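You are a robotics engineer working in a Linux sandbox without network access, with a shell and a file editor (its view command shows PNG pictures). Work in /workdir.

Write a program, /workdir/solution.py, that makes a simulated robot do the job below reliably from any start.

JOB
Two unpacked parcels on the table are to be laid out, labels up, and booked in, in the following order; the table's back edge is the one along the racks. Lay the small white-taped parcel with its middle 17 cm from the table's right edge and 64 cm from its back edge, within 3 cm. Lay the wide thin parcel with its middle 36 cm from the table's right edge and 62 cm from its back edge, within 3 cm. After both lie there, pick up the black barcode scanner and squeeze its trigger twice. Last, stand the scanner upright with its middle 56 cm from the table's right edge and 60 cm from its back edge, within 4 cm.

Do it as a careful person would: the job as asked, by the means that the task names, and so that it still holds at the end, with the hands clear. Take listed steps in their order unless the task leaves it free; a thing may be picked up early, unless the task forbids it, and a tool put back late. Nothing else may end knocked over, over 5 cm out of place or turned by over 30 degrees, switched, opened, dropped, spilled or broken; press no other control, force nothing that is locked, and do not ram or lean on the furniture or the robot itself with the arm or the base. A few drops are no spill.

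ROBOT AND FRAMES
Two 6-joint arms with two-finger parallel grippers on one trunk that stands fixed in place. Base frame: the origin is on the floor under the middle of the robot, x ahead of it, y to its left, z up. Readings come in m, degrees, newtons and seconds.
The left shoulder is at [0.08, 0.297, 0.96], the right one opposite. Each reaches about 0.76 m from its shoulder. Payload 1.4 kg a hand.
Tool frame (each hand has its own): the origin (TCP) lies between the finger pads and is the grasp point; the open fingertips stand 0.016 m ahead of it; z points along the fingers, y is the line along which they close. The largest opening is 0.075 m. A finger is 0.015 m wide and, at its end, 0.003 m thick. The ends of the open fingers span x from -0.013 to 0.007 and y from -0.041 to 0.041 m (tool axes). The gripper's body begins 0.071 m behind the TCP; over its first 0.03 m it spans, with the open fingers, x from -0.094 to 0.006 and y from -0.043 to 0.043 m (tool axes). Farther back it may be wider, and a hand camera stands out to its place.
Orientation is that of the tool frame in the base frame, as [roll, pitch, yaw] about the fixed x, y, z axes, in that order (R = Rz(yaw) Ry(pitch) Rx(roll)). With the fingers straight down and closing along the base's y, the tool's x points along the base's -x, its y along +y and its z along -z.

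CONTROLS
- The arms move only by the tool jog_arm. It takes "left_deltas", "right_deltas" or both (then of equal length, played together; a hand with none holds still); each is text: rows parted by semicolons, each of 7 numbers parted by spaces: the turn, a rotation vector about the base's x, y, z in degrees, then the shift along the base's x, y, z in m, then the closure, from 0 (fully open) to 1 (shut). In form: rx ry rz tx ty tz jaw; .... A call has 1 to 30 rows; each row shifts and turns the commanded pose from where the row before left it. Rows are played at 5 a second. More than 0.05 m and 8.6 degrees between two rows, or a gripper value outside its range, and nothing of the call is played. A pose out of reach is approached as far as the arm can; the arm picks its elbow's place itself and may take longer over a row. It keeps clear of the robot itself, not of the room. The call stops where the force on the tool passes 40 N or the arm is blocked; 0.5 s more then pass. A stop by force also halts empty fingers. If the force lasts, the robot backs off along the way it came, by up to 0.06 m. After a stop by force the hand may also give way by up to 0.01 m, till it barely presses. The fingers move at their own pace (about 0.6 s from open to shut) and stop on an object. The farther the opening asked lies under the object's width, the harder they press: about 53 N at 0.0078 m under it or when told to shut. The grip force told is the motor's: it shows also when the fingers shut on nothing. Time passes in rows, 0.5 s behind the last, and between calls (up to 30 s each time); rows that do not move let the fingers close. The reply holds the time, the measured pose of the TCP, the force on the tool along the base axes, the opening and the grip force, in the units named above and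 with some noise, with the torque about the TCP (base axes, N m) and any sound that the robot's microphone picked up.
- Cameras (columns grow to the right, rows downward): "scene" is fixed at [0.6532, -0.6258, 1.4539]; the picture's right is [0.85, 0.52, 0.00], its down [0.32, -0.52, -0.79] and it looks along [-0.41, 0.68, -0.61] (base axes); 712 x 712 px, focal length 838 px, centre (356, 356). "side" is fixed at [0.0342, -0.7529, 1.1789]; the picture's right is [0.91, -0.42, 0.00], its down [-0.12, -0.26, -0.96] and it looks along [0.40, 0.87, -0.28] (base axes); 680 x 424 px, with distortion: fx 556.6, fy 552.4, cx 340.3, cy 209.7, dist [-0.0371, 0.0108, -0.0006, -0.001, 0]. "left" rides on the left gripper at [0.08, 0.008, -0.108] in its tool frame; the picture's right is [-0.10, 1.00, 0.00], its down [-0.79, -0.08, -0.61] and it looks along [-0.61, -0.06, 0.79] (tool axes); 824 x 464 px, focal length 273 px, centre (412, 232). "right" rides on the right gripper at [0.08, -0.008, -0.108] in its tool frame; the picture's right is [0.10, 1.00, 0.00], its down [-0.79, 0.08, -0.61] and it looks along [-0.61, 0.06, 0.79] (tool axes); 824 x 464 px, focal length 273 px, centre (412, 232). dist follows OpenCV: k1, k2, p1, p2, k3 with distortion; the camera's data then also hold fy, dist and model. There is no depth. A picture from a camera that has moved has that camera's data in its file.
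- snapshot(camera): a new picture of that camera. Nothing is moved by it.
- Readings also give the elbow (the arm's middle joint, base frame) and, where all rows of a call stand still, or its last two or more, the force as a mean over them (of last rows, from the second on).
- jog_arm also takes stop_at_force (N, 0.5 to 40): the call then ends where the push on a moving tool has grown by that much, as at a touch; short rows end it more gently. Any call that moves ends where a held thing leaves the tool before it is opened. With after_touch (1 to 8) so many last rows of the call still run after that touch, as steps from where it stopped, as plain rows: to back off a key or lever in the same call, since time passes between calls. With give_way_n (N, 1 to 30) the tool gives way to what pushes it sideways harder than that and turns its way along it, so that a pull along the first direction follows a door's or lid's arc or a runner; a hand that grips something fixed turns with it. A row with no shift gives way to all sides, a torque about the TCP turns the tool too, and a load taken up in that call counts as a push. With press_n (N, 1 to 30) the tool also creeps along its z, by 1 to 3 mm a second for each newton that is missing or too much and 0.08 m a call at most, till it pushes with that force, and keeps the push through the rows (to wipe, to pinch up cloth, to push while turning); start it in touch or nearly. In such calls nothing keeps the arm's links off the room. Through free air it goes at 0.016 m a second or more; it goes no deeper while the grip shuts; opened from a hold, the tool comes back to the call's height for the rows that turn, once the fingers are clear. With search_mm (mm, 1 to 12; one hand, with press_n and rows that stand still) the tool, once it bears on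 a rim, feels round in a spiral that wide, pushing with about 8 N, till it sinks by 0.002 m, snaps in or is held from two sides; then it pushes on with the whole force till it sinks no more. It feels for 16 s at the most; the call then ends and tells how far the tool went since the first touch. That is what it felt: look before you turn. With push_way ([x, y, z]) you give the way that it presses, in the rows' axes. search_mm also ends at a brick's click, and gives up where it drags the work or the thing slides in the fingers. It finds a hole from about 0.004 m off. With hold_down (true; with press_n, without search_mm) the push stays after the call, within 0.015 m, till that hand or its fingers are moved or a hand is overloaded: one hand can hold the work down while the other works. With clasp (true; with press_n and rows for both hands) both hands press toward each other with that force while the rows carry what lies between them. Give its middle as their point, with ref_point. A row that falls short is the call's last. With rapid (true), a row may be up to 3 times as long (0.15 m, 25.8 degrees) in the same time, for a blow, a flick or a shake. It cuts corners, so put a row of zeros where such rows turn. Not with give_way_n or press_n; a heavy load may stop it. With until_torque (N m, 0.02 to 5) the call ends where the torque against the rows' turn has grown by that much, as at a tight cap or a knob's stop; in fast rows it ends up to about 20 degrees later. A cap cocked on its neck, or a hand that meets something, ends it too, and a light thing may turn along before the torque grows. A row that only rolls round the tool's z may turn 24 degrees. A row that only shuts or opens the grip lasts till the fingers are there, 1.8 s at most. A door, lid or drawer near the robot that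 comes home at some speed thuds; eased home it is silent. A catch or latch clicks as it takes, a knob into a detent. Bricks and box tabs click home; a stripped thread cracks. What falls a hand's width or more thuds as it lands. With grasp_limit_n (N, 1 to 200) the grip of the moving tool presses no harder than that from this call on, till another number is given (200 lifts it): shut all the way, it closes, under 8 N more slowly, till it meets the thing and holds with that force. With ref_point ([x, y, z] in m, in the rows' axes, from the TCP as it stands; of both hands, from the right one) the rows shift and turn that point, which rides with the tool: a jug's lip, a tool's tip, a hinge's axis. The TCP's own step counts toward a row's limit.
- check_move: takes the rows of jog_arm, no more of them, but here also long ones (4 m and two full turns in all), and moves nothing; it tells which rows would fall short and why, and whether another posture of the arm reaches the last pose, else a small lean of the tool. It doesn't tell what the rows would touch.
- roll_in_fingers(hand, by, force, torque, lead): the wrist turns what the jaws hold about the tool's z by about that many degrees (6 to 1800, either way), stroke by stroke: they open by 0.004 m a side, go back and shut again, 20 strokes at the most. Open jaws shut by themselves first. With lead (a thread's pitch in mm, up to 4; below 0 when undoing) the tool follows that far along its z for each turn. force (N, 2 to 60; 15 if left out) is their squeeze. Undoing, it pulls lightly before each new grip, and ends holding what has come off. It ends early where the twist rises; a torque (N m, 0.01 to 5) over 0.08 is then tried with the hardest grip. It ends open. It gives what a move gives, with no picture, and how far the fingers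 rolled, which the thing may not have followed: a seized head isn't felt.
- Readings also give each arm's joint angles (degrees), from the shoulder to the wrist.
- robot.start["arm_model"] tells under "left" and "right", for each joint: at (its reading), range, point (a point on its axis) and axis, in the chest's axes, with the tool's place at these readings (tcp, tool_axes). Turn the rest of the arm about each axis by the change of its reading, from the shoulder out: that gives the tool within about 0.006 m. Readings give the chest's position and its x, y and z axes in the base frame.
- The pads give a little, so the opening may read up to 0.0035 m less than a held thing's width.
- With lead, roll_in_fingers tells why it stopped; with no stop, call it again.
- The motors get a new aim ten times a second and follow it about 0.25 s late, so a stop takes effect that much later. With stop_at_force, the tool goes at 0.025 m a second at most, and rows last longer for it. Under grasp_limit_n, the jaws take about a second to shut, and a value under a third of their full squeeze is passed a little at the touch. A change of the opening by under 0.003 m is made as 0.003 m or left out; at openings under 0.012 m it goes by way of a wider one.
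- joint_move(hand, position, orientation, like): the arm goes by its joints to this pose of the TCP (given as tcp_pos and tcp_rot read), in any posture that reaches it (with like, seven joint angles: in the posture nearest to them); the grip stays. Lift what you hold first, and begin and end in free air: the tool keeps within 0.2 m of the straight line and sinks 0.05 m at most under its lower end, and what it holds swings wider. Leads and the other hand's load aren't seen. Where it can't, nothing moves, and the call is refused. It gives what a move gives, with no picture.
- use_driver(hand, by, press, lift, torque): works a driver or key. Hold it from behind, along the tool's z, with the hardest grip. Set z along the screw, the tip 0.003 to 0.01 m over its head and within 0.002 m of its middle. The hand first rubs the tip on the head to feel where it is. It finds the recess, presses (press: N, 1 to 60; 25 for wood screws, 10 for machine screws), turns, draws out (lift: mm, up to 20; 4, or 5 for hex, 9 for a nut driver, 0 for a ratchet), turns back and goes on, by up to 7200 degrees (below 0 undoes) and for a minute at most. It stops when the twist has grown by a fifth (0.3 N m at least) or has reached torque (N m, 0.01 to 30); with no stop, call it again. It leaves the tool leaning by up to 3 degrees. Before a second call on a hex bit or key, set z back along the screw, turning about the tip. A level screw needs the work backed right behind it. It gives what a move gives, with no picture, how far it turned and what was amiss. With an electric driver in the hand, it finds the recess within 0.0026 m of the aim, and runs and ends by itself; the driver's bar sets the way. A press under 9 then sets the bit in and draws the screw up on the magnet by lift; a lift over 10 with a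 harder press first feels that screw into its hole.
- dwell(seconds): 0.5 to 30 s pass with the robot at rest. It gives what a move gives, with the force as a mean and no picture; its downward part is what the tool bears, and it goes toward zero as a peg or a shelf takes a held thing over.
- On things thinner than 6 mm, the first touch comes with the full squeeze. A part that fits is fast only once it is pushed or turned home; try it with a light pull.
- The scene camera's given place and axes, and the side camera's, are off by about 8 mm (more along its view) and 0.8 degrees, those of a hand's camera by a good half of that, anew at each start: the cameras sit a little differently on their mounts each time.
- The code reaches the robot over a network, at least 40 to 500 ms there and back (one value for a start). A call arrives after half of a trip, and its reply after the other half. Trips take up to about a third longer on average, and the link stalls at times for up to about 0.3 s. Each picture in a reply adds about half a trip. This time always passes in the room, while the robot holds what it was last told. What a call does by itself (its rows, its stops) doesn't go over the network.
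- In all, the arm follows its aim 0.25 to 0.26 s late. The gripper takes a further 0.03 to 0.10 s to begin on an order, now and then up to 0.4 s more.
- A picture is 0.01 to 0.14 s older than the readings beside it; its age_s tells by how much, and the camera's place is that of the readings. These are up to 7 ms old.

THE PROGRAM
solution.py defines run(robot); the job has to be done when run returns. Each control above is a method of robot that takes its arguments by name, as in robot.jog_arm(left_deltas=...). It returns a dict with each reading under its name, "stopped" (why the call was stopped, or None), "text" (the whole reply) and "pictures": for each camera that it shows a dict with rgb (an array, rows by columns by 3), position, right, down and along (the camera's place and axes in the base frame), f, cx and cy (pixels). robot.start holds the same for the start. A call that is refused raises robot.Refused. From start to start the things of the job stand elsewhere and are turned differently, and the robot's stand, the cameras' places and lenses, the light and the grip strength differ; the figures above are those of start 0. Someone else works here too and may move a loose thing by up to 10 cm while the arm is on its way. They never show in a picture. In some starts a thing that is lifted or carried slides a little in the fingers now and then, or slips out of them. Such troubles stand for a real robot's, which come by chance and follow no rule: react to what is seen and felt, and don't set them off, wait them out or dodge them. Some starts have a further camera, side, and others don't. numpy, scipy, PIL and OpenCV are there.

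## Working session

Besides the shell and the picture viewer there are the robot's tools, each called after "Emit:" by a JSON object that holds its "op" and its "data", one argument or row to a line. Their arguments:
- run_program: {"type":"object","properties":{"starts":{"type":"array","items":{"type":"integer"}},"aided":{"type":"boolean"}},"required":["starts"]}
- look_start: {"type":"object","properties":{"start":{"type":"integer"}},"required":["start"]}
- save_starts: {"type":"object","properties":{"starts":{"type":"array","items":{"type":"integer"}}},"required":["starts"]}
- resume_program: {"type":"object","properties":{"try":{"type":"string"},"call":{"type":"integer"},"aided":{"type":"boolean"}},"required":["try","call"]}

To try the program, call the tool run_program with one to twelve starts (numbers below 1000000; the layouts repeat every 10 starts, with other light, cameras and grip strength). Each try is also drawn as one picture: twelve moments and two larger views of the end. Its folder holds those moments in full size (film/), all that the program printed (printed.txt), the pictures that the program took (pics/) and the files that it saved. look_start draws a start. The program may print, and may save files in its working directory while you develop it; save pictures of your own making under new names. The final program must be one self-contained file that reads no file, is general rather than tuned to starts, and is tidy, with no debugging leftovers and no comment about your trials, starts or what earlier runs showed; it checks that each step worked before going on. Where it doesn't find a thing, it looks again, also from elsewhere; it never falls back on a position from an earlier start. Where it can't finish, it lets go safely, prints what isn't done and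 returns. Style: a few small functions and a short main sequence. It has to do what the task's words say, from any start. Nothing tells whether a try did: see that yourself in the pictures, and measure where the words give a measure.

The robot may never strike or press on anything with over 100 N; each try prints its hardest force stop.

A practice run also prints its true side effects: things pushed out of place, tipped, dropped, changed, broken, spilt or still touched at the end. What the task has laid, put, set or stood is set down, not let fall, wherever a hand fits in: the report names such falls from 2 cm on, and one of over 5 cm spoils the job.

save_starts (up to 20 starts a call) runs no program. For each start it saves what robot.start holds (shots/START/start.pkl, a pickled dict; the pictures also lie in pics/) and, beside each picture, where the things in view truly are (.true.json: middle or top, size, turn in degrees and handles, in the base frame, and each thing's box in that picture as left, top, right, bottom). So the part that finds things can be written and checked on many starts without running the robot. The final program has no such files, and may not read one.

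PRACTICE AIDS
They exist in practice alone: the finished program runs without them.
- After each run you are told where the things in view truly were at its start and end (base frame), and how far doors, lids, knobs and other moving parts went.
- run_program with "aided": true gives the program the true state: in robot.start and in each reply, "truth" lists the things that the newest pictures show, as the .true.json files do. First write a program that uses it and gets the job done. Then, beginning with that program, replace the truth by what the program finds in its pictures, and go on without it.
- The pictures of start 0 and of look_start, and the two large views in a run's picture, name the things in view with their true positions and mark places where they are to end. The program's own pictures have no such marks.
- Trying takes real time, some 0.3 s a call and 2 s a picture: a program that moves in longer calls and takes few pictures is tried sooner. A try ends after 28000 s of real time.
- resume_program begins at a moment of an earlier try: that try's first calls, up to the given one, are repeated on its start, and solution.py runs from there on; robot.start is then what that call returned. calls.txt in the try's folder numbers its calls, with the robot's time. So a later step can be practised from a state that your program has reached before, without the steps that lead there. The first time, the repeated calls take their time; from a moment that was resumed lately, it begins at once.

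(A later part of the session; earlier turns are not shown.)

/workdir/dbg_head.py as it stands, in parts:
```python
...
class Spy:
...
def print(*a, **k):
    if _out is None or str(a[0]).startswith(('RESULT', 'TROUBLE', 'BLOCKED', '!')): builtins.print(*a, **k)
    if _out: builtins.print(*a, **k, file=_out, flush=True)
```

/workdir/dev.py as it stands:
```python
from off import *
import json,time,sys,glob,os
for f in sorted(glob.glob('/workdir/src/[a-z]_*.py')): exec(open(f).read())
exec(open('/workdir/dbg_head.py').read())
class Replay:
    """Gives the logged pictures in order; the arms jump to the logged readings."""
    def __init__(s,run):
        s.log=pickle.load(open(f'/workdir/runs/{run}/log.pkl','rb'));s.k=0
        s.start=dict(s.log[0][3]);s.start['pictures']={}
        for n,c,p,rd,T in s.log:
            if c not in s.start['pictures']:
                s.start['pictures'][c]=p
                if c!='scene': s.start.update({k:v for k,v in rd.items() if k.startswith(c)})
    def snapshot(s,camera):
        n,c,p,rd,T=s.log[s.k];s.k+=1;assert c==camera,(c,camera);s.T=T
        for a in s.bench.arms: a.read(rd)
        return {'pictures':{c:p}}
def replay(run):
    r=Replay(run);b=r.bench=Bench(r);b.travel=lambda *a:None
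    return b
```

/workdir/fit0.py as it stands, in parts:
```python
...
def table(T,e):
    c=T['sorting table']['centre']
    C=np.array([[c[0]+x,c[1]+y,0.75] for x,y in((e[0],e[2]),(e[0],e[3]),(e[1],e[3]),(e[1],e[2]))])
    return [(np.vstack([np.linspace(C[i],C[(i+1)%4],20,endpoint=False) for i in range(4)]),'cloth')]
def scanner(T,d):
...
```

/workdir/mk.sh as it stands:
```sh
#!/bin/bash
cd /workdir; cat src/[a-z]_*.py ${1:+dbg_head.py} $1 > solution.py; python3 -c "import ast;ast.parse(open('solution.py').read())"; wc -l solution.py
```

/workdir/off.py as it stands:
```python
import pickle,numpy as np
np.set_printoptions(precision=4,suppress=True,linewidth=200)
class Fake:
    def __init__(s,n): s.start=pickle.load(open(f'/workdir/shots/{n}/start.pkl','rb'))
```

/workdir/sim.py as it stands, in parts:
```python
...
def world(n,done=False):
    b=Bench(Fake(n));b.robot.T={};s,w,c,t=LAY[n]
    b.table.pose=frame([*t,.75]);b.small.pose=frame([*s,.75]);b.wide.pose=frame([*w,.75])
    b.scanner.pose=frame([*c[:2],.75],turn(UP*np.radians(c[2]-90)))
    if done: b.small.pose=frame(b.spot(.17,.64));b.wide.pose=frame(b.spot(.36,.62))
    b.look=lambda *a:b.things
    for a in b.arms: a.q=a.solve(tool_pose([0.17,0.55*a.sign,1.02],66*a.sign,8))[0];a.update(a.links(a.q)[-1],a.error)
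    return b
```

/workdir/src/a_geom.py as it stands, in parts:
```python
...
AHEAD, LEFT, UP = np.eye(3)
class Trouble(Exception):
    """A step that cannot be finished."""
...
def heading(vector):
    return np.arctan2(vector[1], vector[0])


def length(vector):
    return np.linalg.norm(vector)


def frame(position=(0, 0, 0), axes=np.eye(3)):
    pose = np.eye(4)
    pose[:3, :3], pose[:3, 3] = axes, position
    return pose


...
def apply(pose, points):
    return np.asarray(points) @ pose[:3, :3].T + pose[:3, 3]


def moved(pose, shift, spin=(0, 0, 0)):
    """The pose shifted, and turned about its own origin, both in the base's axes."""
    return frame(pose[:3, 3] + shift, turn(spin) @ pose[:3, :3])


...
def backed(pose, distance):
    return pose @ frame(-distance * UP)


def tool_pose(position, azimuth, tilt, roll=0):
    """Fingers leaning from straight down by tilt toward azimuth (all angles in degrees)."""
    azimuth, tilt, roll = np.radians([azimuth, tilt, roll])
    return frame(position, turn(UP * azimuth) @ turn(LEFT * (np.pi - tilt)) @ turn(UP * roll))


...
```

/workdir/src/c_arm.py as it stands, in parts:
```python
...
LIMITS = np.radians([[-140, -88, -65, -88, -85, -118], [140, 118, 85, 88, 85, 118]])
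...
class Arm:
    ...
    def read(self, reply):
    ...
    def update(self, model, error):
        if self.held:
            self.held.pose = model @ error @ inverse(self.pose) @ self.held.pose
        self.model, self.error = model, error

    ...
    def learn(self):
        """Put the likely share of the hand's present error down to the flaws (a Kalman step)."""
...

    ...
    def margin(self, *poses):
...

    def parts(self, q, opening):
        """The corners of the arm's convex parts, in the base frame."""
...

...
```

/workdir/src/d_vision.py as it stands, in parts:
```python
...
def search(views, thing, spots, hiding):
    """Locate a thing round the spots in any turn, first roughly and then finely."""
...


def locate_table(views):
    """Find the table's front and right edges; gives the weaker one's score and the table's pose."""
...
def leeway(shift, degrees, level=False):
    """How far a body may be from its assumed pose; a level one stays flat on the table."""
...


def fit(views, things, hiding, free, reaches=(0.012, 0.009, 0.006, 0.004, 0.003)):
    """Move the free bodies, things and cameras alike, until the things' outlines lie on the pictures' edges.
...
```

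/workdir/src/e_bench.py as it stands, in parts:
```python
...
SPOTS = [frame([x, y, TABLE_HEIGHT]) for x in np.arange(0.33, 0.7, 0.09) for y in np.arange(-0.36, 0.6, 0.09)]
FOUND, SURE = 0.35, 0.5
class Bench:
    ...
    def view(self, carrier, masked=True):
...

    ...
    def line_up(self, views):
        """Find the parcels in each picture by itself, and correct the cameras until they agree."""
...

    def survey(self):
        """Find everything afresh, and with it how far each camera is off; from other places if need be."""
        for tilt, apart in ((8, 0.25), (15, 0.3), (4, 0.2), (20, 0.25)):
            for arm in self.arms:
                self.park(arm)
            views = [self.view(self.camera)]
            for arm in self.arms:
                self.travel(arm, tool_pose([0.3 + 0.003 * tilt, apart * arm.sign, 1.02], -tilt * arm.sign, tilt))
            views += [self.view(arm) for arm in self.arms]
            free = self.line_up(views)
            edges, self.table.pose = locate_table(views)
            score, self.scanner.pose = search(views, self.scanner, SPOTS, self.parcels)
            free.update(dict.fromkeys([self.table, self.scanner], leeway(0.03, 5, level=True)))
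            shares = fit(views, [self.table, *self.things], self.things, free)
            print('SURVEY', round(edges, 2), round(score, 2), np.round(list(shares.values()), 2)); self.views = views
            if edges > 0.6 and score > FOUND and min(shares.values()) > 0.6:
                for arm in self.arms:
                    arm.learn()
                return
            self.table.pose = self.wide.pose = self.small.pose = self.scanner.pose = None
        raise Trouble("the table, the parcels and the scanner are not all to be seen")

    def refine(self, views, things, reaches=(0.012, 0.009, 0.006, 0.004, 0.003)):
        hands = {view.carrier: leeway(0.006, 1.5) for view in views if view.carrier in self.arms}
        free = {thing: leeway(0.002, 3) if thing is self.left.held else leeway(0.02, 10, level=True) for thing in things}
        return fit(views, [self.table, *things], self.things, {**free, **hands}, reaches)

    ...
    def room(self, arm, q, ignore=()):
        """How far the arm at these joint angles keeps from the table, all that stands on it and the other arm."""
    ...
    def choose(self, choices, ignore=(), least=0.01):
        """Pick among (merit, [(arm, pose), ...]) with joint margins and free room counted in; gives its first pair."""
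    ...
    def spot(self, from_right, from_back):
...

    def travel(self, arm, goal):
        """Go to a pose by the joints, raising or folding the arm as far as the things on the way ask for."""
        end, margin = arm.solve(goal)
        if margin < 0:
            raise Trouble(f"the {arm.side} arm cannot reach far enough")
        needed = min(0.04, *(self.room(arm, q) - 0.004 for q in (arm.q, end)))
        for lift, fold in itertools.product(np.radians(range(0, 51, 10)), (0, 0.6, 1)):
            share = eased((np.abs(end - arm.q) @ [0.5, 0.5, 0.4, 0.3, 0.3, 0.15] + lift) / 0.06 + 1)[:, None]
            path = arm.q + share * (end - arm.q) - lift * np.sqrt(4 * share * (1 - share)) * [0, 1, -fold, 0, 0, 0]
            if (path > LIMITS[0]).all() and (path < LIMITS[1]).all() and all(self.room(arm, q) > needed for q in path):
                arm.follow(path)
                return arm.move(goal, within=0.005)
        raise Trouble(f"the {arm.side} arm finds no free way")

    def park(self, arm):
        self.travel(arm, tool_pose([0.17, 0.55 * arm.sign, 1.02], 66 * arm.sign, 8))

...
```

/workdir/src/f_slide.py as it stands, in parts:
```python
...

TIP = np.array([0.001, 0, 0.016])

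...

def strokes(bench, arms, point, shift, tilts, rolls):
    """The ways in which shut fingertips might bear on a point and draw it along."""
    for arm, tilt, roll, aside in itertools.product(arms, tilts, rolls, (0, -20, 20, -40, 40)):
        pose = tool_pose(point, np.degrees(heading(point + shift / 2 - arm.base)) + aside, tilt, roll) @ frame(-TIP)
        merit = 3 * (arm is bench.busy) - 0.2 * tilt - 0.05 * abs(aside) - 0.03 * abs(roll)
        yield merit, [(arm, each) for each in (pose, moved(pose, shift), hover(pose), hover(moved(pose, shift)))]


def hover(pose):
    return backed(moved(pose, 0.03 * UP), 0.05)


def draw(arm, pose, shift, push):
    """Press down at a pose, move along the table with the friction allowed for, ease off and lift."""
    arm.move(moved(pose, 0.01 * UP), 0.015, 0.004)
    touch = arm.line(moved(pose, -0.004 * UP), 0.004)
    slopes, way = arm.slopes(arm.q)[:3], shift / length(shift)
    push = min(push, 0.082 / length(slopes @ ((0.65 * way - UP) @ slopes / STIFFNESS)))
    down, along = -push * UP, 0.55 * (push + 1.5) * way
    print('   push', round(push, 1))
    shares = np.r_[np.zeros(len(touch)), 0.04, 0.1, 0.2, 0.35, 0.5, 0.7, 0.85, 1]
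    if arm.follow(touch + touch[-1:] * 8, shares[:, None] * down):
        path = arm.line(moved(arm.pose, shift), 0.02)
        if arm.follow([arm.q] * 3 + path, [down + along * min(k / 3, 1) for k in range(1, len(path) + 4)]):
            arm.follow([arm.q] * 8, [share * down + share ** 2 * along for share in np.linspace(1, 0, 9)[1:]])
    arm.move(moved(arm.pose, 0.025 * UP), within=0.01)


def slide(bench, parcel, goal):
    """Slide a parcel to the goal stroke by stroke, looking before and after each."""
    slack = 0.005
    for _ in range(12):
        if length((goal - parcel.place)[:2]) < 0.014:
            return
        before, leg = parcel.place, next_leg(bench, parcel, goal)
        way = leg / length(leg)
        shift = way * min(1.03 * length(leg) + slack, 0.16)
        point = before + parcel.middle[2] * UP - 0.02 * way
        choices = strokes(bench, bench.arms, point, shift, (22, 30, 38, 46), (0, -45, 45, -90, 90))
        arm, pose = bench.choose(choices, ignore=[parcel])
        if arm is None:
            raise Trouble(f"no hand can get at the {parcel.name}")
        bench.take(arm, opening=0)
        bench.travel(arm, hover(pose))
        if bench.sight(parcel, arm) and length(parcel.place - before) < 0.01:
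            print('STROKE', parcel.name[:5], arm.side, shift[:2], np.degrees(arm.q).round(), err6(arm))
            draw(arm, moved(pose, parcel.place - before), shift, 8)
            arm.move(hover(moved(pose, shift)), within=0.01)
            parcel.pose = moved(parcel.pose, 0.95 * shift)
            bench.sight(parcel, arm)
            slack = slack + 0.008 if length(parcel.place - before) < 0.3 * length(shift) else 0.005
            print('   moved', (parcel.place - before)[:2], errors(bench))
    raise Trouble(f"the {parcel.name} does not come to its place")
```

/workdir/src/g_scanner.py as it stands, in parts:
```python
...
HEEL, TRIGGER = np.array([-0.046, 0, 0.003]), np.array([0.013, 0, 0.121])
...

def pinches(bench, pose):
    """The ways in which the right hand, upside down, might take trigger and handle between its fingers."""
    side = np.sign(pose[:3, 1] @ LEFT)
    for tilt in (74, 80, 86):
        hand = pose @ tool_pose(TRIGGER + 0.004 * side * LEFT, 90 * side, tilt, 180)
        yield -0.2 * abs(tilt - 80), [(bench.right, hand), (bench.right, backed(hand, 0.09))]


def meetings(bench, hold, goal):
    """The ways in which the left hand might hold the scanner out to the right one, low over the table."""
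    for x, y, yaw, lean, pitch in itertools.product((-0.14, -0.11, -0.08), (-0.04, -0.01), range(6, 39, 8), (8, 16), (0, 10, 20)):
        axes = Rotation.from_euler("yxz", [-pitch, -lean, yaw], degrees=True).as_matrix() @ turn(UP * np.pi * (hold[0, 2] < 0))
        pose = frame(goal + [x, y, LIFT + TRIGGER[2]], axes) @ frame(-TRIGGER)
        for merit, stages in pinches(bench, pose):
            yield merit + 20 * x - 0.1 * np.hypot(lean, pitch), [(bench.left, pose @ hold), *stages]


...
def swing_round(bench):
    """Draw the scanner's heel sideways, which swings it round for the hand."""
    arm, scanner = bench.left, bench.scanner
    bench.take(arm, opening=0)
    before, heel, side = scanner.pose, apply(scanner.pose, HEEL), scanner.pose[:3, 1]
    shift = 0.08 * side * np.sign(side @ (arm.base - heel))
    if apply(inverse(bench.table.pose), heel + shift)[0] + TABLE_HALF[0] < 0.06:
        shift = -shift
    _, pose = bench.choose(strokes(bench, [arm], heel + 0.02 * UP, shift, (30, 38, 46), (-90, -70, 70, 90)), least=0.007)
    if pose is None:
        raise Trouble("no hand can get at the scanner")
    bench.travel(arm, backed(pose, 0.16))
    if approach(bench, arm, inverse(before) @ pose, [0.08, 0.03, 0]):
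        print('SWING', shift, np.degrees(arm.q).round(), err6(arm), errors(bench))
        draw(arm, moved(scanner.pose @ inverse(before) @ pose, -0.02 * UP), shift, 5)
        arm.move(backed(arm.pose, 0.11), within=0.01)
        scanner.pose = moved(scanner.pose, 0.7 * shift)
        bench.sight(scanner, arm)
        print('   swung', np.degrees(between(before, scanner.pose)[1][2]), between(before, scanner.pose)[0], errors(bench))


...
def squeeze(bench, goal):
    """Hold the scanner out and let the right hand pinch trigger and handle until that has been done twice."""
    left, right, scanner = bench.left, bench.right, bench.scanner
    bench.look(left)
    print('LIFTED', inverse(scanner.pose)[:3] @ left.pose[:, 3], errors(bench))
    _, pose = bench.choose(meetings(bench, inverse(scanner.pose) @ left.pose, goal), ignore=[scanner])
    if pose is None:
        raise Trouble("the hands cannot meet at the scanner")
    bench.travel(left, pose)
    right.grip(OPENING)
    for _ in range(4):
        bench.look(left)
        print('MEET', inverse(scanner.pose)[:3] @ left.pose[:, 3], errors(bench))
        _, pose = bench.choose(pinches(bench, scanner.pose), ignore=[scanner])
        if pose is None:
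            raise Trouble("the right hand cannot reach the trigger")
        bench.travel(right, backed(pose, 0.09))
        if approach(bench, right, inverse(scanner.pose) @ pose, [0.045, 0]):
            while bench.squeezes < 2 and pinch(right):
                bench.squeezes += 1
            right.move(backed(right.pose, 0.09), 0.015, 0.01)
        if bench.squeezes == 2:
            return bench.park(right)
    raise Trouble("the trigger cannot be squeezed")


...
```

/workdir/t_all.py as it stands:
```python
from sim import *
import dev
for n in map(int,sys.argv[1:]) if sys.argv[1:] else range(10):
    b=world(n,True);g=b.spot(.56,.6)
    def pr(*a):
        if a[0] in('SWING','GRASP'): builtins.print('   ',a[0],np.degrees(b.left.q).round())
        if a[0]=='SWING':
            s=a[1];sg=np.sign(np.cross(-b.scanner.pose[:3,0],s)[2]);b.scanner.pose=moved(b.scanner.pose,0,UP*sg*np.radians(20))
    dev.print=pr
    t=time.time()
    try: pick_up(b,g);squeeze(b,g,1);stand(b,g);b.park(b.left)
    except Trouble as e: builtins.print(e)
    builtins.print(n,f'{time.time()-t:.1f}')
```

```bash
cd /workdir && python3 - <<'E'
p='src/f_slide.py';s=open(p).read()
a=s.index('def strokes');b=s.index('def hover')
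s=s[:a]+'''def strokes(bench, arms, points, shift, tilts, rolls):
    """The ways in which shut fingertips might bear on one of the points, best the first, and draw it along."""
    for arm, point, tilt, roll, aside in itertools.product(arms, points, tilts, rolls, (0, -20, 20, -40, 40)):
        pose = tool_pose(point, np.degrees(heading(point + shift / 2 - arm.base)) + aside, tilt, roll) @ frame(-TIP)
        merit = 3 * (arm is bench.busy) - 0.25 * tilt - 0.05 * abs(aside) - 0.03 * abs(roll) - 50 * length(point - points[0])
        yield merit, [(arm, each) for each in (pose, moved(pose, shift), hover(pose), hover(moved(pose, shift)))]


'''+s[b:]
s=s.replace('''        point = before + parcel.middle[2] * UP - 0.02 * way
        choices = strokes(bench, bench.arms, point, shift, (22, 30, 38, 46), (0, -45, 45, -90, 90))
''','''        inward = way @ parcel.pose[:3, :3] * parcel.parts[0].max(0)
        points = [apply(parcel.pose, 2 * parcel.middle + share * inward) for share in (-0.35, 0.1, 0.5)]
        choices = strokes(bench, bench.arms, points, shift, (22, 30, 38), (0, -45, 45, -90, 90))
''')
open(p,'w').write(s)
p='src/g_scanner.py';s=open(p).read()
s=s.replace('strokes(bench, [arm], heel + 0.02 * UP,','strokes(bench, [arm], [heel + 0.02 * UP],')
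open(p,'w').write(s)
E
cat > t_slide.py <<'E'
from sim import *
import dev
for n in range(10):
    b=world(n);out=[]
    def pr(*a):
        if a[0]=='STROKE':
            A=b.busy;P=backed(A.pose,-.05);par=b.small if a[1]=='small' else b.wide
            out.append(f"{a[1][0]}{a[2][0].upper()} t{np.degrees(np.arccos(-A.pose[2,2])):.0f} r{a[4][5]:.0f} {((apply(P,TIP)-par.place)[:2]*1000).round().astype(int)} m{A.margin(moved(P,-.03*UP)):.0f} g{b.room(A,A.q,[par])*1000:.0f}")
    dev.print=pr
    t=time.time()
    try: slide(b,b.small,b.spot(.17,.64));slide(b,b.wide,b.spot(.36,.62))
    except Trouble as e: builtins.print(e)
    builtins.print(n,f'{time.time()-t:.1f}',' | '.join(out))
E
python3 t_slide.py
```

```text
0 0.7 sR t22 r7 [ -8 -20] m25 g94 | sR t22 r4 [ 6 14] m54 g126 | wR t22 r92 [-7 22] m16 g75
1 0.5 sR t22 r9 [-19   9] m52 g126 | wR t22 r28 [-22  17] m28 g61
2 0.9 sR t22 r8 [-12  12] m50 g126 | wL t30 r8 [-2 22] m43 g111 | wL t30 r-40 [-2 22] m20 g112
3 0.7 sR t22 r8 [ 0 -4] m17 g120 | sR t22 r1 [ 1 14] m35 g126 | wR t22 r9 [-22  17] m16 g98
4 1.2 sR t22 r10 [-9 13] m54 g111 | sR t22 r12 [-9 13] m59 g126 | wR t22 r92 [ 1 -6] m12 g96 | wR t22 r3 [-2 22] m26 g113
5 1.2 sR t22 r11 [-13  12] m63 g126 | sR t22 r1 [-13  12] m46 g126 | wR t38 r6 [  1 -31] m11 g107 | wR t30 r3 [-1 22] m18 g112
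6 0.6 sR t22 r5 [14 12] m31 g84 | wR t22 r-38 [ 9 21] m11 g104
7 2.1 sR t22 r8 [-2 14] m22 g117 | sR t22 r7 [-2 14] m48 g126 | wL t22 r9 [ -7 -31] m29 g57 | wL t22 r-38 [ 5 22] m21 g83
8 0.8 sR t22 r8 [ 3 14] m42 g126 | wR t22 r50 [-13  20] m21 g67 | wR t22 r4 [-13  20] m33 g116
9 0.9 sR t22 r12 [ 2 -4] m65 g115 | sR t22 r6 [-9 13] m57 g126 | wR t22 r9 [-20  18] m34 g116 | wR t22 r2 [-20  18] m46 g116
```

```bash
cd /workdir && for n in 14 20 21 22 23 24 25 26 27 28; do echo "$n $(grep PINCH runs/019_start$n/full.txt | tr -s ' ' | cut -c7- | paste - -) $(grep 'near right' runs/019_start$n/full.txt | tr -s ' ' | sed -E 's/.*right [0-9.]+ (\[[^]]*\]).*/\1/' | paste - -)"; done; grep -h SURVEY runs/019_start*/full.txt | paste - - -
```

```text
14 0.0539 [ 33. 57. -26. 36. 61. 106.]	0.0536 [ 33. 57. -25. 35. 61. 106.] [-0.0013 -0.0014 -0.0894]	[-0.0012 -0.0016 -0.0428]
20 0.0534 [ 36. 54. -19. 21. 61. 102.]	0.0534 [ 36. 53. -18. 21. 62. 102.] [-0.0002 0.0013 -0.0937]	[ 0.0009 -0.0012 -0.0455]
21 0.0547 [ 31. 53. -18. 30. 65. 104.]	0.0545 [ 31. 53. -18. 31. 64. 104.] [ 0.0018 -0.0013 -0.0875]	[-0.0017 -0.0004 -0.0451]
22 0.0542 [ 29. 62. -34. 23. 59. 106.]	0.052 [ 29. 62. -34. 22. 58. 104.] [-0.002 -0.002 -0.0899]	[ 0.001 0.0017 -0.0453]
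23 0.0529 [ 30. 55. -24. 34. 63. 104.]	0.0524 [ 30. 55. -23. 34. 62. 104.] [-0.0046 -0.0001 -0.0876]	[-0.0026 -0.0006 -0.0451]
24 0.0536 [ 31. 52. -14. 27. 63. 107.]	0.053 [ 31. 52. -14. 27. 62. 107.] [-0.0031 -0.004 -0.09 ]	[-0.0012 -0.0013 -0.0439]
25 0.0525 [ 23. 58. -21. 12. 66. 110.]	0.0519 [ 23. 59. -21. 12. 66. 110.] [-0.0052 -0.0053 -0.0847]	[-0.0019 0.0004 -0.0432]
26 0.0541 [ 36. 55. -17. 26. 70. 103.]	0.0544 [ 36. 55. -17. 26. 70. 103.] [-0.0038 -0.0014 -0.0869]	[-0.0006 0.0018 -0.0464]
27 0.0546 [ 31. 53. -11. 13. 70. 115.]	0.0542 [ 32. 53. -11. 12. 70. 116.] [ 0.002 0.0052 -0.0939]	[-0.0031 0.0007 -0.0446]
28 0.0543 [ 29. 55. -17. 27. 69. 104.]	0.0541 [ 29. 55. -17. 28. 69. 104.] [-0.0059 -0.004 -0.091 ]	[-0.0016 0.0019 -0.0441]
SURVEY 1.3 0.62 [0.95 0.96 0.9  0.91]	SURVEY 1.21 0.74 [0.92 0.96 0.87 0.96]	SURVEY 1.09 0.73 [0.84 0.96 0.82 0.96]
SURVEY 1.13 0.73 [0.88 0.96 0.84 0.94]	SURVEY 1.3 0.68 [0.86 0.96 0.85 0.94]	SURVEY 1.56 0.67 [0.89 0.96 0.88 0.94]
SURVEY 1.07 0.6 [0.89 0.95 0.85 0.81]	SURVEY 1.25 0.71 [0.88 0.94 0.87 0.92]	SURVEY 1.0 0.74 [0.8  0.95 0.88 0.91]
SURVEY 1.37 0.71 [0.85 0.94 0.86 0.93]	SURVEY 1.24 0.66 [0.88 0.95 0.92 0.91]	SURVEY 1.16 0.75 [0.86 0.95 0.86 0.96]
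SURVEY 1.1 0.67 [0.88 0.96 0.89 0.88]	SURVEY 1.32 0.73 [0.9  0.96 0.86 0.95]	SURVEY 1.08 0.65 [0.88 0.97 0.86 0.87]
SURVEY 1.28 0.73 [0.89 0.95 0.87 0.95]	SURVEY 1.14 0.66 [0.87 0.9  0.89 0.9 ]	SURVEY 1.68 0.68 [0.89 0.91 0.84 0.9 ]
SURVEY 1.44 0.74 [0.9  0.93 0.84 0.96]	SURVEY 1.27 0.76 [0.88 0.96 0.84 0.95]	SURVEY 1.52 0.73 [0.9  0.92 0.87 0.97]
```

```bash
cd /workdir && python3 - <<'E'
p='src/g_scanner.py';s=open(p).read()
a=s.index('def pinches');b=s.index('def meetings')
s=s[:a]+'''def pinches(bench, pose, tilts=(80,), rolls=(180,)):
    """The ways in which the right hand, upside down, might take trigger and handle between its fingers."""
    side = np.sign(pose[:3, 1] @ LEFT)
    for tilt, roll in itertools.product(tilts, rolls):
        hand = pose @ tool_pose(TRIGGER + 0.004 * side * LEFT, 90 * side, tilt, roll)
        yield -0.2 * np.hypot(tilt - 80, roll - 180), [(bench.right, hand), (bench.right, backed(hand, 0.09))]


'''+s[b:]
s=s.replace('''bench.choose(pinches(bench, scanner.pose), ignore=[scanner])''','''bench.choose(pinches(bench, scanner.pose, (74, 80, 86), (172, 180, 188)), ignore=[scanner])''')
s=s.replace('''for merit, stages in pinches(bench, pose):''','''for merit, stages in pinches(bench, pose, (74, 80, 86), [180]):''')
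s=s.replace('''def pinches(bench, pose, tilts=(80,), rolls=(180,)):''','''def pinches(bench, pose, rolls):''')
s=s.replace('''itertools.product(tilts, rolls):
        hand''','''itertools.product((74, 80, 86), rolls):
        hand''')
s=s.replace('(74, 80, 86), (172, 180, 188))','(172, 180, 188))').replace('pose, (74, 80, 86), [180])','pose, [180])')
open(p,'w').write(s)
E
cat > x7.py <<'E'
_run=run
def run(robot):
    robot=Spy(robot)
    try: _run(robot)
    except Trouble as e: print('TROUBLE out',e)
    finally: pickle.dump(robot.log,open('log.pkl','wb'))
E
python3 t_all.py 0 2; ./mk.sh x7.py; du -sh runs; df -h . | tail -1
```

```text
    GRASP [ -7.   1.  33.  20.  11. -15.]
1072 solution.py
3.2G	runs
/dev/vda        252G  4.8G   77G   6% /Traceback (most recent call last):
  File "/workdir/t_all.py", line 11, in <module>
    try: pick_up(b,g);squeeze(b,g,1);stand(b,g);b.park(b.left)
                      ~~~~~~~^^^^^^^
TypeError: squeeze() takes 2 positional arguments but 3 were given
```

Emit:
{"op": "run_program", "data": {
  "starts": [27,29,30,31,32,33,34,35,36,37,38,39],
  "aided": true
}}

```text
start 27: the program ran to its end; ended at 312 s after 152 calls; force stops 0; side effects: none; picture: runs/020_start27/film.png
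truly, at the start (base frame, m): slim white-taped parcel middle [0.472, 0.011, 0.777], turned 0.0 degrees; sorting table middle [0.724, 0.22, 0.375], turned -90.0 degrees; thin flat parcel middle [0.544, 0.16, 0.772], turned 0.0 degrees; barcode scanner middle [0.504, 0.288, 0.846], turned 86.0 degrees; barcode scanner trigger middle [0.537, 0.285, 0.875], turned to -0.0 degrees (shut 0.0, open 12.0)
truly, at the end (base frame, m): slim white-taped parcel middle [0.502, -0.242, 0.777], turned -2.0 degrees; sorting table middle [0.724, 0.22, 0.375], turned -90.0 degrees; thin flat parcel middle [0.513, -0.053, 0.772], turned -1.0 degrees; barcode scanner middle [0.533, 0.152, 0.846], turned 70.0 degrees; barcode scanner trigger middle [0.564, 0.141, 0.875], turned to -0.0 degrees (shut 0.0, open 12.0)
truly, parts that move: barcode scanner trigger turns from 0 (shut) to 12 (open) degrees: -0 at the start, -0 to 12 on the way, -0 at the end
RESULT []

start 29: the program ran to its end; ended at 374 s after 167 calls; force stops 0; side effects: none; picture: runs/020_start29/film.png
truly, at the start (base frame, m): slim white-taped parcel middle [0.369, -0.039, 0.777], turned 0.0 degrees; sorting table middle [0.674, 0.22, 0.375], turned -90.0 degrees; thin flat parcel middle [0.362, 0.089, 0.772], turned 0.0 degrees; barcode scanner middle [0.448, 0.437, 0.846], turned 18.0 degrees; barcode scanner trigger middle [0.458, 0.405, 0.875], turned to -0.0 degrees (shut 0.0, open 12.0)
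truly, at the end (base frame, m): slim white-taped parcel middle [0.452, -0.245, 0.777], turned -1.0 degrees; sorting table middle [0.674, 0.22, 0.375], turned -90.0 degrees; thin flat parcel middle [0.46, -0.041, 0.772], turned 2.0 degrees; barcode scanner middle [0.482, 0.146, 0.846], turned 69.0 degrees; barcode scanner trigger middle [0.514, 0.133, 0.875], turned to -0.0 degrees (shut 0.0, open 12.0)
truly, parts that move: barcode scanner trigger turns from 0 (shut) to 12 (open) degrees: -0 at the start, -0 to 12 on the way, -0 at the end
RESULT []

start 30: the program ran to its end; ended at 945 s after 304 calls; force stops 0; side effects: none; picture: runs/020_start30/film.png
truly, at the start (base frame, m): slim white-taped parcel middle [0.489, 0.018, 0.777], turned 0.0 degrees; sorting table middle [0.674, 0.27, 0.375], turned -90.0 degrees; thin flat parcel middle [0.434, 0.138, 0.772], turned 0.0 degrees; barcode scanner middle [0.449, 0.277, 0.846], turned -79.0 degrees; barcode scanner trigger middle [0.416, 0.27, 0.875], turned to -0.0 degrees (shut 0.0, open 12.0)
truly, at the end (base frame, m): slim white-taped parcel middle [0.487, -0.048, 0.792], turned -3.0 degrees; sorting table middle [0.674, 0.27, 0.375], turned -90.0 degrees; thin flat parcel middle [0.434, 0.138, 0.772], turned 0.0 degrees; barcode scanner middle [0.449, 0.277, 0.846], turned -79.0 degrees; barcode scanner trigger middle [0.416, 0.27, 0.875], turned to -0.0 degrees (shut 0.0, open 12.0)
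truly, parts that move: barcode scanner trigger turns from 0 (shut) to 12 (open) degrees: -0 at the start, -0 to -0 on the way, -0 at the end
TROUBLE the left arm cannot reach far enough
TROUBLE the table, the parcels and the scanner are not all to be seen
TROUBLE the table, the parcels and the scanner are not all to be seen
TROUBLE the table, the parcels and the scanner are not all to be seen
TROUBLE the table, the parcels and the scanner are not all to be seen
TROUBLE the left arm cannot reach far enough
BLOCKED right None ['right hand out of reach, approached as far as the arm can: row 4 (row 4: joint 4 at its end (1 is at the shoulder); short by 0.01 m and 0.0 degrees)']
BLOCKED right None ['right hand out of reach, approached as far as the arm can: row 1 (row 1: joint 4 at its end (1 is at the shoulder); short by 0.01 m and 1.0 degrees)']
BLOCKED right None ['right hand out of reach, approached as far as the arm can: row 1 (row 1: joint 4 at its end (1 is at the shoulder); short by 0.009 m and 1.0 degrees)']
TROUBLE out the left arm cannot reach far enough

start 31: the program ran to its end; ended at 314 s after 138 calls; force stops 0; side effects: none; picture: runs/020_start31/film.png
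truly, at the start (base frame, m): slim white-taped parcel middle [0.403, -0.161, 0.777], turned 0.0 degrees; sorting table middle [0.724, 0.22, 0.375], turned -90.0 degrees; thin flat parcel middle [0.432, 0.045, 0.772], turned 0.0 degrees; barcode scanner middle [0.452, 0.193, 0.846], turned -173.0 degrees; barcode scanner trigger middle [0.448, 0.226, 0.875], turned to -0.0 degrees (shut 0.0, open 12.0)
truly, at the end (base frame, m): slim white-taped parcel middle [0.494, -0.241, 0.777], turned -1.0 degrees; sorting table middle [0.724, 0.22, 0.375], turned -90.0 degrees; thin flat parcel middle [0.514, -0.053, 0.772], turned 1.0 degrees; barcode scanner middle [0.534, 0.148, 0.846], turned -111.0 degrees; barcode scanner trigger middle [0.502, 0.16, 0.875], turned to -0.0 degrees (shut 0.0, open 12.0)
truly, parts that move: barcode scanner trigger turns from 0 (shut) to 12 (open) degrees: -0 at the start, -0 to 12 on the way, -0 at the end
RESULT []

start 32: the program ran to its end; ended at 327 s after 143 calls; force stops 0; side effects: none; picture: runs/020_start32/film.png
truly, at the start (base frame, m): slim white-taped parcel middle [0.485, -0.134, 0.777], turned 0.0 degrees; sorting table middle [0.774, 0.22, 0.375], turned -90.0 degrees; thin flat parcel middle [0.551, 0.136, 0.772], turned 0.0 degrees; barcode scanner middle [0.634, 0.361, 0.846], turned -72.0 degrees; barcode scanner trigger middle [0.602, 0.35, 0.875], turned to -0.0 degrees (shut 0.0, open 12.0)
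truly, at the end (base frame, m): slim white-taped parcel middle [0.548, -0.244, 0.777], turned 0.0 degrees; sorting table middle [0.774, 0.22, 0.375], turned -90.0 degrees; thin flat parcel middle [0.562, -0.057, 0.772], turned -1.0 degrees; barcode scanner middle [0.582, 0.142, 0.846], turned -110.0 degrees; barcode scanner trigger middle [0.55, 0.153, 0.875], turned to -0.0 degrees (shut 0.0, open 12.0)
truly, parts that move: barcode scanner trigger turns from 0 (shut) to 12 (open) degrees: -0 at the start, -0 to 12 on the way, -0 at the end
RESULT []

start 33: the program ran to its end; ended at 391 s after 160 calls; force stops 0; side effects: none; picture: runs/020_start33/film.png
truly, at the start (base frame, m): slim white-taped parcel middle [0.548, -0.072, 0.777], turned 0.0 degrees; sorting table middle [0.774, 0.22, 0.375], turned -90.0 degrees; thin flat parcel middle [0.46, 0.068, 0.772], turned 0.0 degrees; barcode scanner middle [0.555, 0.222, 0.846], turned -178.0 degrees; barcode scanner trigger middle [0.554, 0.255, 0.875], turned to -0.0 degrees (shut 0.0, open 12.0)
truly, at the end (base frame, m): slim white-taped parcel middle [0.545, -0.239, 0.777], turned -2.0 degrees; sorting table middle [0.774, 0.22, 0.375], turned -90.0 degrees; thin flat parcel middle [0.561, -0.049, 0.772], turned 1.0 degrees; barcode scanner middle [0.582, 0.148, 0.846], turned 69.0 degrees; barcode scanner trigger middle [0.614, 0.136, 0.875], turned to -0.0 degrees (shut 0.0, open 12.0)
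truly, parts that move: barcode scanner trigger turns from 0 (shut) to 12 (open) degrees: -0 at the start, -0 to 12 on the way, -0 at the end
RESULT []

start 34: the program ran to its end; ended at 335 s after 158 calls; force stops 0; side effects: none; picture: runs/020_start34/film.png
truly, at the start (base frame, m): slim white-taped parcel middle [0.342, 0.032, 0.777], turned 0.0 degrees; sorting table middle [0.674, 0.22, 0.375], turned -90.0 degrees; thin flat parcel middle [0.45, 0.159, 0.772], turned 0.0 degrees; barcode scanner middle [0.494, 0.279, 0.846], turned 95.0 degrees; barcode scanner trigger middle [0.527, 0.282, 0.875], turned to -0.0 degrees (shut 0.0, open 12.0); woven sack middle [0.786, 0.252, 1.113]
truly, at the end (base frame, m): slim white-taped parcel middle [0.449, -0.249, 0.777], turned 0.0 degrees; sorting table middle [0.674, 0.22, 0.375], turned -90.0 degrees; thin flat parcel middle [0.47, -0.043, 0.772], turned 0.0 degrees; barcode scanner middle [0.482, 0.147, 0.846], turned 71.0 degrees; barcode scanner trigger middle [0.513, 0.137, 0.875], turned to -0.0 degrees (shut 0.0, open 12.0)
truly, parts that move: barcode scanner trigger turns from 0 (shut) to 12 (open) degrees: -0 at the start, -0 to 12 on the way, -0 at the end
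RESULT []

start 35: the program ran to its end; ended at 361 s after 164 calls; force stops 0; side effects: none; picture: runs/020_start35/film.png
truly, at the start (base frame, m): slim white-taped parcel middle [0.456, -0.145, 0.777], turned 0.0 degrees; sorting table middle [0.774, 0.17, 0.375], turned -90.0 degrees; thin flat parcel middle [0.556, 0.11, 0.772], turned 0.0 degrees; barcode scanner middle [0.518, 0.32, 0.846], turned -171.0 degrees; barcode scanner trigger middle [0.513, 0.353, 0.875], turned to -0.0 degrees (shut 0.0, open 12.0)
truly, at the end (base frame, m): slim white-taped parcel middle [0.543, -0.281, 0.777], turned -1.0 degrees; sorting table middle [0.774, 0.17, 0.375], turned -90.0 degrees; thin flat parcel middle [0.563, -0.109, 0.772], turned -1.0 degrees; barcode scanner middle [0.581, 0.092, 0.846], turned 70.0 degrees; barcode scanner trigger middle [0.612, 0.08, 0.875], turned to -0.0 degrees (shut 0.0, open 12.0)
truly, parts that move: barcode scanner trigger turns from 0 (shut) to 12 (open) degrees: -0 at the start, -0 to 12 on the way, -0 at the end
RESULT []

start 36: the program ran to its end; ended at 302 s after 143 calls; force stops 0; side effects: none; picture: runs/020_start36/film.png
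truly, at the start (base frame, m): slim white-taped parcel middle [0.514, -0.131, 0.777], turned 0.0 degrees; sorting table middle [0.674, 0.22, 0.375], turned -90.0 degrees; thin flat parcel middle [0.486, 0.039, 0.772], turned 0.0 degrees; barcode scanner middle [0.488, 0.39, 0.846], turned 20.0 degrees; barcode scanner trigger middle [0.499, 0.358, 0.875], turned to -0.0 degrees (shut 0.0, open 12.0)
truly, at the end (base frame, m): slim white-taped parcel middle [0.445, -0.245, 0.777], turned -1.0 degrees; sorting table middle [0.674, 0.22, 0.375], turned -90.0 degrees; thin flat parcel middle [0.466, -0.044, 0.772], turned -1.0 degrees; barcode scanner middle [0.481, 0.148, 0.846], turned 70.0 degrees; barcode scanner trigger middle [0.513, 0.137, 0.875], turned to -0.0 degrees (shut 0.0, open 12.0)
truly, parts that move: barcode scanner trigger turns from 0 (shut) to 12 (open) degrees: -0 at the start, -0 to 12 on the way, -0 at the end
RESULT []

start 37: the program ran to its end; ended at 334 s after 152 calls; force stops 0; side effects: none; picture: runs/020_start37/film.png
truly, at the start (base frame, m): slim white-taped parcel middle [0.472, 0.011, 0.777], turned 0.0 degrees; sorting table middle [0.724, 0.22, 0.375], turned -90.0 degrees; thin flat parcel middle [0.544, 0.16, 0.772], turned 0.0 degrees; barcode scanner middle [0.504, 0.288, 0.846], turned 86.0 degrees; barcode scanner trigger middle [0.537, 0.285, 0.875], turned to -0.0 degrees (shut 0.0, open 12.0)
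truly, at the end (base frame, m): slim white-taped parcel middle [0.499, -0.234, 0.777], turned -1.0 degrees; sorting table middle [0.724, 0.22, 0.375], turned -90.0 degrees; thin flat parcel middle [0.519, -0.042, 0.772], turned 1.0 degrees; barcode scanner middle [0.533, 0.153, 0.846], turned 70.0 degrees; barcode scanner trigger middle [0.564, 0.142, 0.875], turned to -0.0 degrees (shut 0.0, open 12.0)
truly, parts that move: barcode scanner trigger turns from 0 (shut) to 12 (open) degrees: -0 at the start, -0 to 12 on the way, -0 at the end
RESULT []

start 38: the program ran to its end; ended at 342 s after 153 calls; force stops 0; side effects: none; picture: runs/020_start38/film.png
truly, at the start (base frame, m): slim white-taped parcel middle [0.506, -0.173, 0.777], turned 0.0 degrees; sorting table middle [0.724, 0.17, 0.375], turned -90.0 degrees; thin flat parcel middle [0.43, 0.091, 0.772], turned 0.0 degrees; barcode scanner middle [0.385, 0.253, 0.846], turned 48.0 degrees; barcode scanner trigger middle [0.41, 0.231, 0.875], turned to -0.0 degrees (shut 0.0, open 12.0)
truly, at the end (base frame, m): slim white-taped parcel middle [0.499, -0.291, 0.777], turned 20.0 degrees; sorting table middle [0.724, 0.17, 0.375], turned -90.0 degrees; thin flat parcel middle [0.516, -0.097, 0.772], turned 0.0 degrees; barcode scanner middle [0.532, 0.098, 0.846], turned 70.0 degrees; barcode scanner trigger middle [0.563, 0.087, 0.875], turned to -0.0 degrees (shut 0.0, open 12.0)
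truly, parts that move: barcode scanner trigger turns from 0 (shut) to 12 (open) degrees: -0 at the start, -0 to 12 on the way, -0 at the end
RESULT []

start 39: the program ran to its end; ended at 338 s after 170 calls; force stops 0; side effects: none; picture: runs/020_start39/film.png
truly, at the start (base frame, m): slim white-taped parcel middle [0.369, -0.039, 0.777], turned 0.0 degrees; sorting table middle [0.674, 0.22, 0.375], turned -90.0 degrees; thin flat parcel middle [0.362, 0.089, 0.772], turned 0.0 degrees; barcode scanner middle [0.448, 0.437, 0.846], turned 18.0 degrees; barcode scanner trigger middle [0.458, 0.405, 0.875], turned to -0.0 degrees (shut 0.0, open 12.0)
truly, at the end (base frame, m): slim white-taped parcel middle [0.452, -0.25, 0.777], turned -2.0 degrees; sorting table middle [0.674, 0.22, 0.375], turned -90.0 degrees; thin flat parcel middle [0.461, -0.04, 0.772], turned 1.0 degrees; barcode scanner middle [0.484, 0.149, 0.846], turned 70.0 degrees; barcode scanner trigger middle [0.516, 0.138, 0.875], turned to -0.0 degrees (shut 0.0, open 12.0)
truly, parts that move: barcode scanner trigger turns from 0 (shut) to 12 (open) degrees: -0 at the start, -0 to 12 on the way, -0 at the end
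RESULT []
```

```bash
cd /workdir && head -14 runs/020_start30/full.txt | cut -c1-220; python3 - <<'E'
import pickle,cv2,numpy as np
L=pickle.load(open('/workdir/runs/020_start30/log.pkl','rb'))
for l in L[4:11]: o=l[4]['slim white-taped parcel'];print(l[0],l[1],o['centre'],o['yaw'],o['tilt'],l[3]['time'])
s=[cv2.resize(l[2]['rgb'][:,:,::-1],(464,464),interpolation=cv2.INTER_AREA) if l[1]=='scene' else l[2]['rgb'][:,:,::-1] for l in L[5:9]]
cv2.imwrite('/workdir/view/a.png',np.vstack([np.hstack(s[:2]),np.hstack(s[2:])]))
E
```

```text
SURVEY 0.94 0.73 [0.84 0.96 0.82 0.96]
   look  0.73 0.66 0.62 [0.84 0.93 0.88 0.8 ]
STROKE small right [-0.0371 -0.1556] [ 35.  42. -22.  49.  -0.   3.] [-0.2  0.1 -0.4 -0.6 -2.4  2.1][-7  4 -2] e1/0.4
   push 8
   look  0.64 0.01 0.66 [0.86 0.88 0.87]
   look  0.61 0.01 0.67 [0.84 0.94 0.94]
SURVEY 1.01 0.6 [0.7  0.86 0.35 0.81]
SURVEY 1.04 0.53 [0.72 0.84 0.38 0.74]
TROUBLE the left arm cannot reach far enough
SURVEY 0.84 0.62 [0.71 0.88 0.34 0.83]
SURVEY 1.02 0.5 [0.72 0.94 0.27 0.82]
SURVEY 0.74 0.68 [0.76 0.97 0.24 0.96]
SURVEY 0.71 0.32 [0.57 0.69 0.15 0.49]
TROUBLE the table, the parcels and the scanner are not all to be seen
20 right [0.489, 0.018, 0.777] 0.0 0 27.0
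26 scene [0.489, 0.018, 0.777] 0.0 0 59.8
27 right [0.489, 0.018, 0.777] 0.0 0 59.8
34 scene [0.487, -0.048, 0.792] -3.0 90 74.7
35 right [0.487, -0.048, 0.792] -3.0 90 74.7
39 scene [0.487, -0.048, 0.792] -3.0 90 84.4
44 scene [0.487, -0.048, 0.792] -3.0 90 88.7
```

View /workdir/view/a.png

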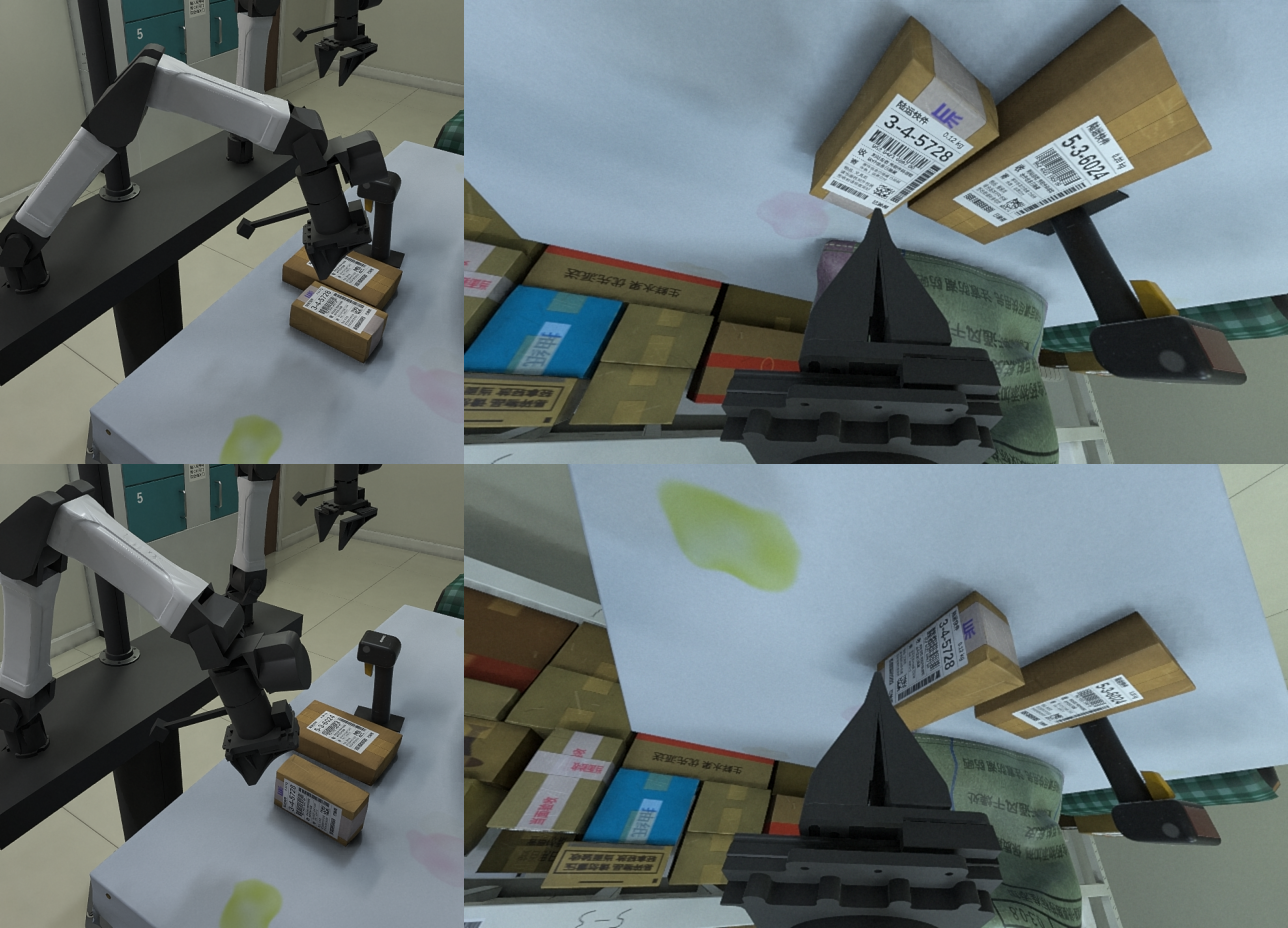

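```bash
cd /workdir && python3 - <<'E'
p='src/f_slide.py';s=open(p).read()
a=s.index('        inward = way');b=s.index('        choices = strokes')
s=s[:a]+s[b:]
s=s.replace('strokes(bench, bench.arms, points, shift','strokes(bench, bench.arms, bearing_points(parcel, way), shift')
s=s.replace('''def strokes(bench''','''def bearing_points(parcel, way):
    """Points on the parcel's top, from behind its middle to as far ahead as is safe against tipping it over."""
    half = parcel.parts[0].max(0)
    foremost = half - FRICTION * half[2] - 0.028
    return apply(parcel.pose, half[2] * UP + way @ parcel.pose[:3, :3] * np.linspace([-0.022] * 3, foremost, 3))


def strokes(bench''')
s=s.replace('''TIP = np.array([0.001, 0, 0.016])''','''TIP, FRICTION = np.array([0.001, 0, 0.016]), 0.55''')
s=s.replace('0.55 * (push + 1.5) * way','FRICTION * (push + 1.5) * way')
open(p,'w').write(s)

p='src/e_bench.py';s=open(p).read()
a=s.index('    def survey');b=s.index('    def refine')
s=s[:a]+'''    def survey(self):
        """Find everything afresh, and with it how far each camera is off; from other places if need be."""
        for tilt, apart in ((10, 0.25), (16, 0.3), (22, 0.2)):
            for arm in self.arms:
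                self.park(arm)
            views = [self.view(self.camera)]
            for arm in self.arms:
                self.travel(arm, tool_pose([0.3 + 0.003 * tilt, apart * arm.sign, 1.02], -tilt * arm.sign, tilt))
            views += [self.view(arm) for arm in self.arms]
            known = {body: body.pose for body in (self.camera, *self.arms, self.table, self.scanner, *self.parcels)}
            if self.recognise(views):
                return [arm.learn() for arm in self.arms]
            for body, pose in known.items():
                body.pose = pose
        raise Trouble("the table, the parcels and the scanner are not all to be seen")

    def recognise(self, views):
        free = self.line_up(views)
        edges, self.table.pose = locate_table(views)
        score, self.scanner.pose = search(views, self.scanner, SPOTS, self.parcels)
        free.update(dict.fromkeys([self.table, self.scanner], leeway(0.03, 5, level=True)))
        shares = fit(views, [self.table, *self.things], self.things, free)
        print('SURVEY', round(edges, 2), round(score, 2), np.round(list(shares.values()), 2)); self.views = views
        return edges > 0.6 and score > FOUND and min(shares.values()) > 0.6

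'''+s[b:]
s=s.replace('''            if (path > LIMITS[0]).all() and (path < LIMITS[1]).all() and all(self.room(arm, q) > needed for q in path):''','''            path = np.clip(path, *LIMITS)
            if all(self.room(arm, q) > needed for q in path):''')
s=s.replace('66 * arm.sign, 8))','66 * arm.sign, 10))')
open(p,'w').write(s)
E
sed -i 's/squeeze(b,g,1)/squeeze(b,g)/' t_all.py; sed -i 's/,66\*a.sign,8)/,66*a.sign,10)/' sim.py; python3 t_slide.py
cat > mv.py <<'E'
import pickle,glob,sys,numpy as np
N={'thin flat parcel':'wide','slim white-taped parcel':'small','barcode scanner':'scan'}
for f in sorted(sum((glob.glob(f'runs/{p}_*/log.pkl') for p in sys.argv[1:]),[])):
    L=pickle.load(open(f,'rb'));out=[]
    for a,b in zip(L,L[1:]):
        for nm,k in N.items():
            if nm in a[4] and nm in b[4]:
                d=np.array(b[4][nm]['centre'])-a[4][nm]['centre']
                if np.linalg.norm(d)>.012:
                    near=min(np.linalg.norm(np.array(a[3][s+'_tcp_pos'])-a[4][nm]['centre']) for s in('left','right'))
                    if near>.2: out.append(f"{b[0]}:{k}{(d[:2]*1000).round().astype(int)} yaw{b[4][nm]['yaw']-a[4][nm]['yaw']:.0f}")
    if out: print(f.split('/')[1],out)
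E
python3 mv.py 016 017 018 019 020
```

```text
0 0.9 sR t22 r-56 [-4 16] m23 g102 | sR t22 r4 [ 5 21] m53 g126 | wR t22 r92 [-4 22] m15 g75
1 0.4 sR t22 r9 [-16  15] m53 g126 | wR t22 r28 [-14  17] m26 g62
2 0.6 sR t22 r8 [-10  19] m49 g126 | wL t30 r8 [-1 22] m42 g111 | wL t30 r-40 [-1 22] m20 g112
3 0.7 sR t22 r-54 [ 0 19] m20 g110 | sR t22 r1 [ 1 22] m34 g126 | wR t22 r9 [-14  17] m14 g93
4 0.8 sR t22 r10 [-8 21] m52 g107 | sR t22 r12 [-8 21] m60 g126 | wR t30 r48 [1 5] m10 g90 | wR t22 r3 [-1 22] m26 g112
5 0.8 sR t22 r11 [-11  19] m61 g126 | sR t22 r1 [-11  19] m46 g126 | wR t30 r92 [  1 -12] m10 g113 | wR t30 r3 [-1 22] m18 g112
6 0.4 sR t22 r5 [12 18] m30 g83 | wR t22 r3 [-3  5] m14 g86
7 1.1 sR t22 r8 [ 1 16] m20 g116 | sR t22 r7 [-2 22] m47 g126 | wR t38 r91 [-2  5] m9 g106 | wR t22 r3 [-2  5] m10 g100
8 0.6 sR t22 r8 [ 3 22] m42 g126 | wR t22 r8 [5 5] m14 g52 | wR t22 r4 [-9 20] m32 g116
9 0.9 sR t22 r-50 [-1 18] m63 g105 | sR t22 r6 [-7 21] m58 g126 | wR t22 r9 [-13  18] m32 g116 | wR t22 r2 [-13  18] m43 g116
```

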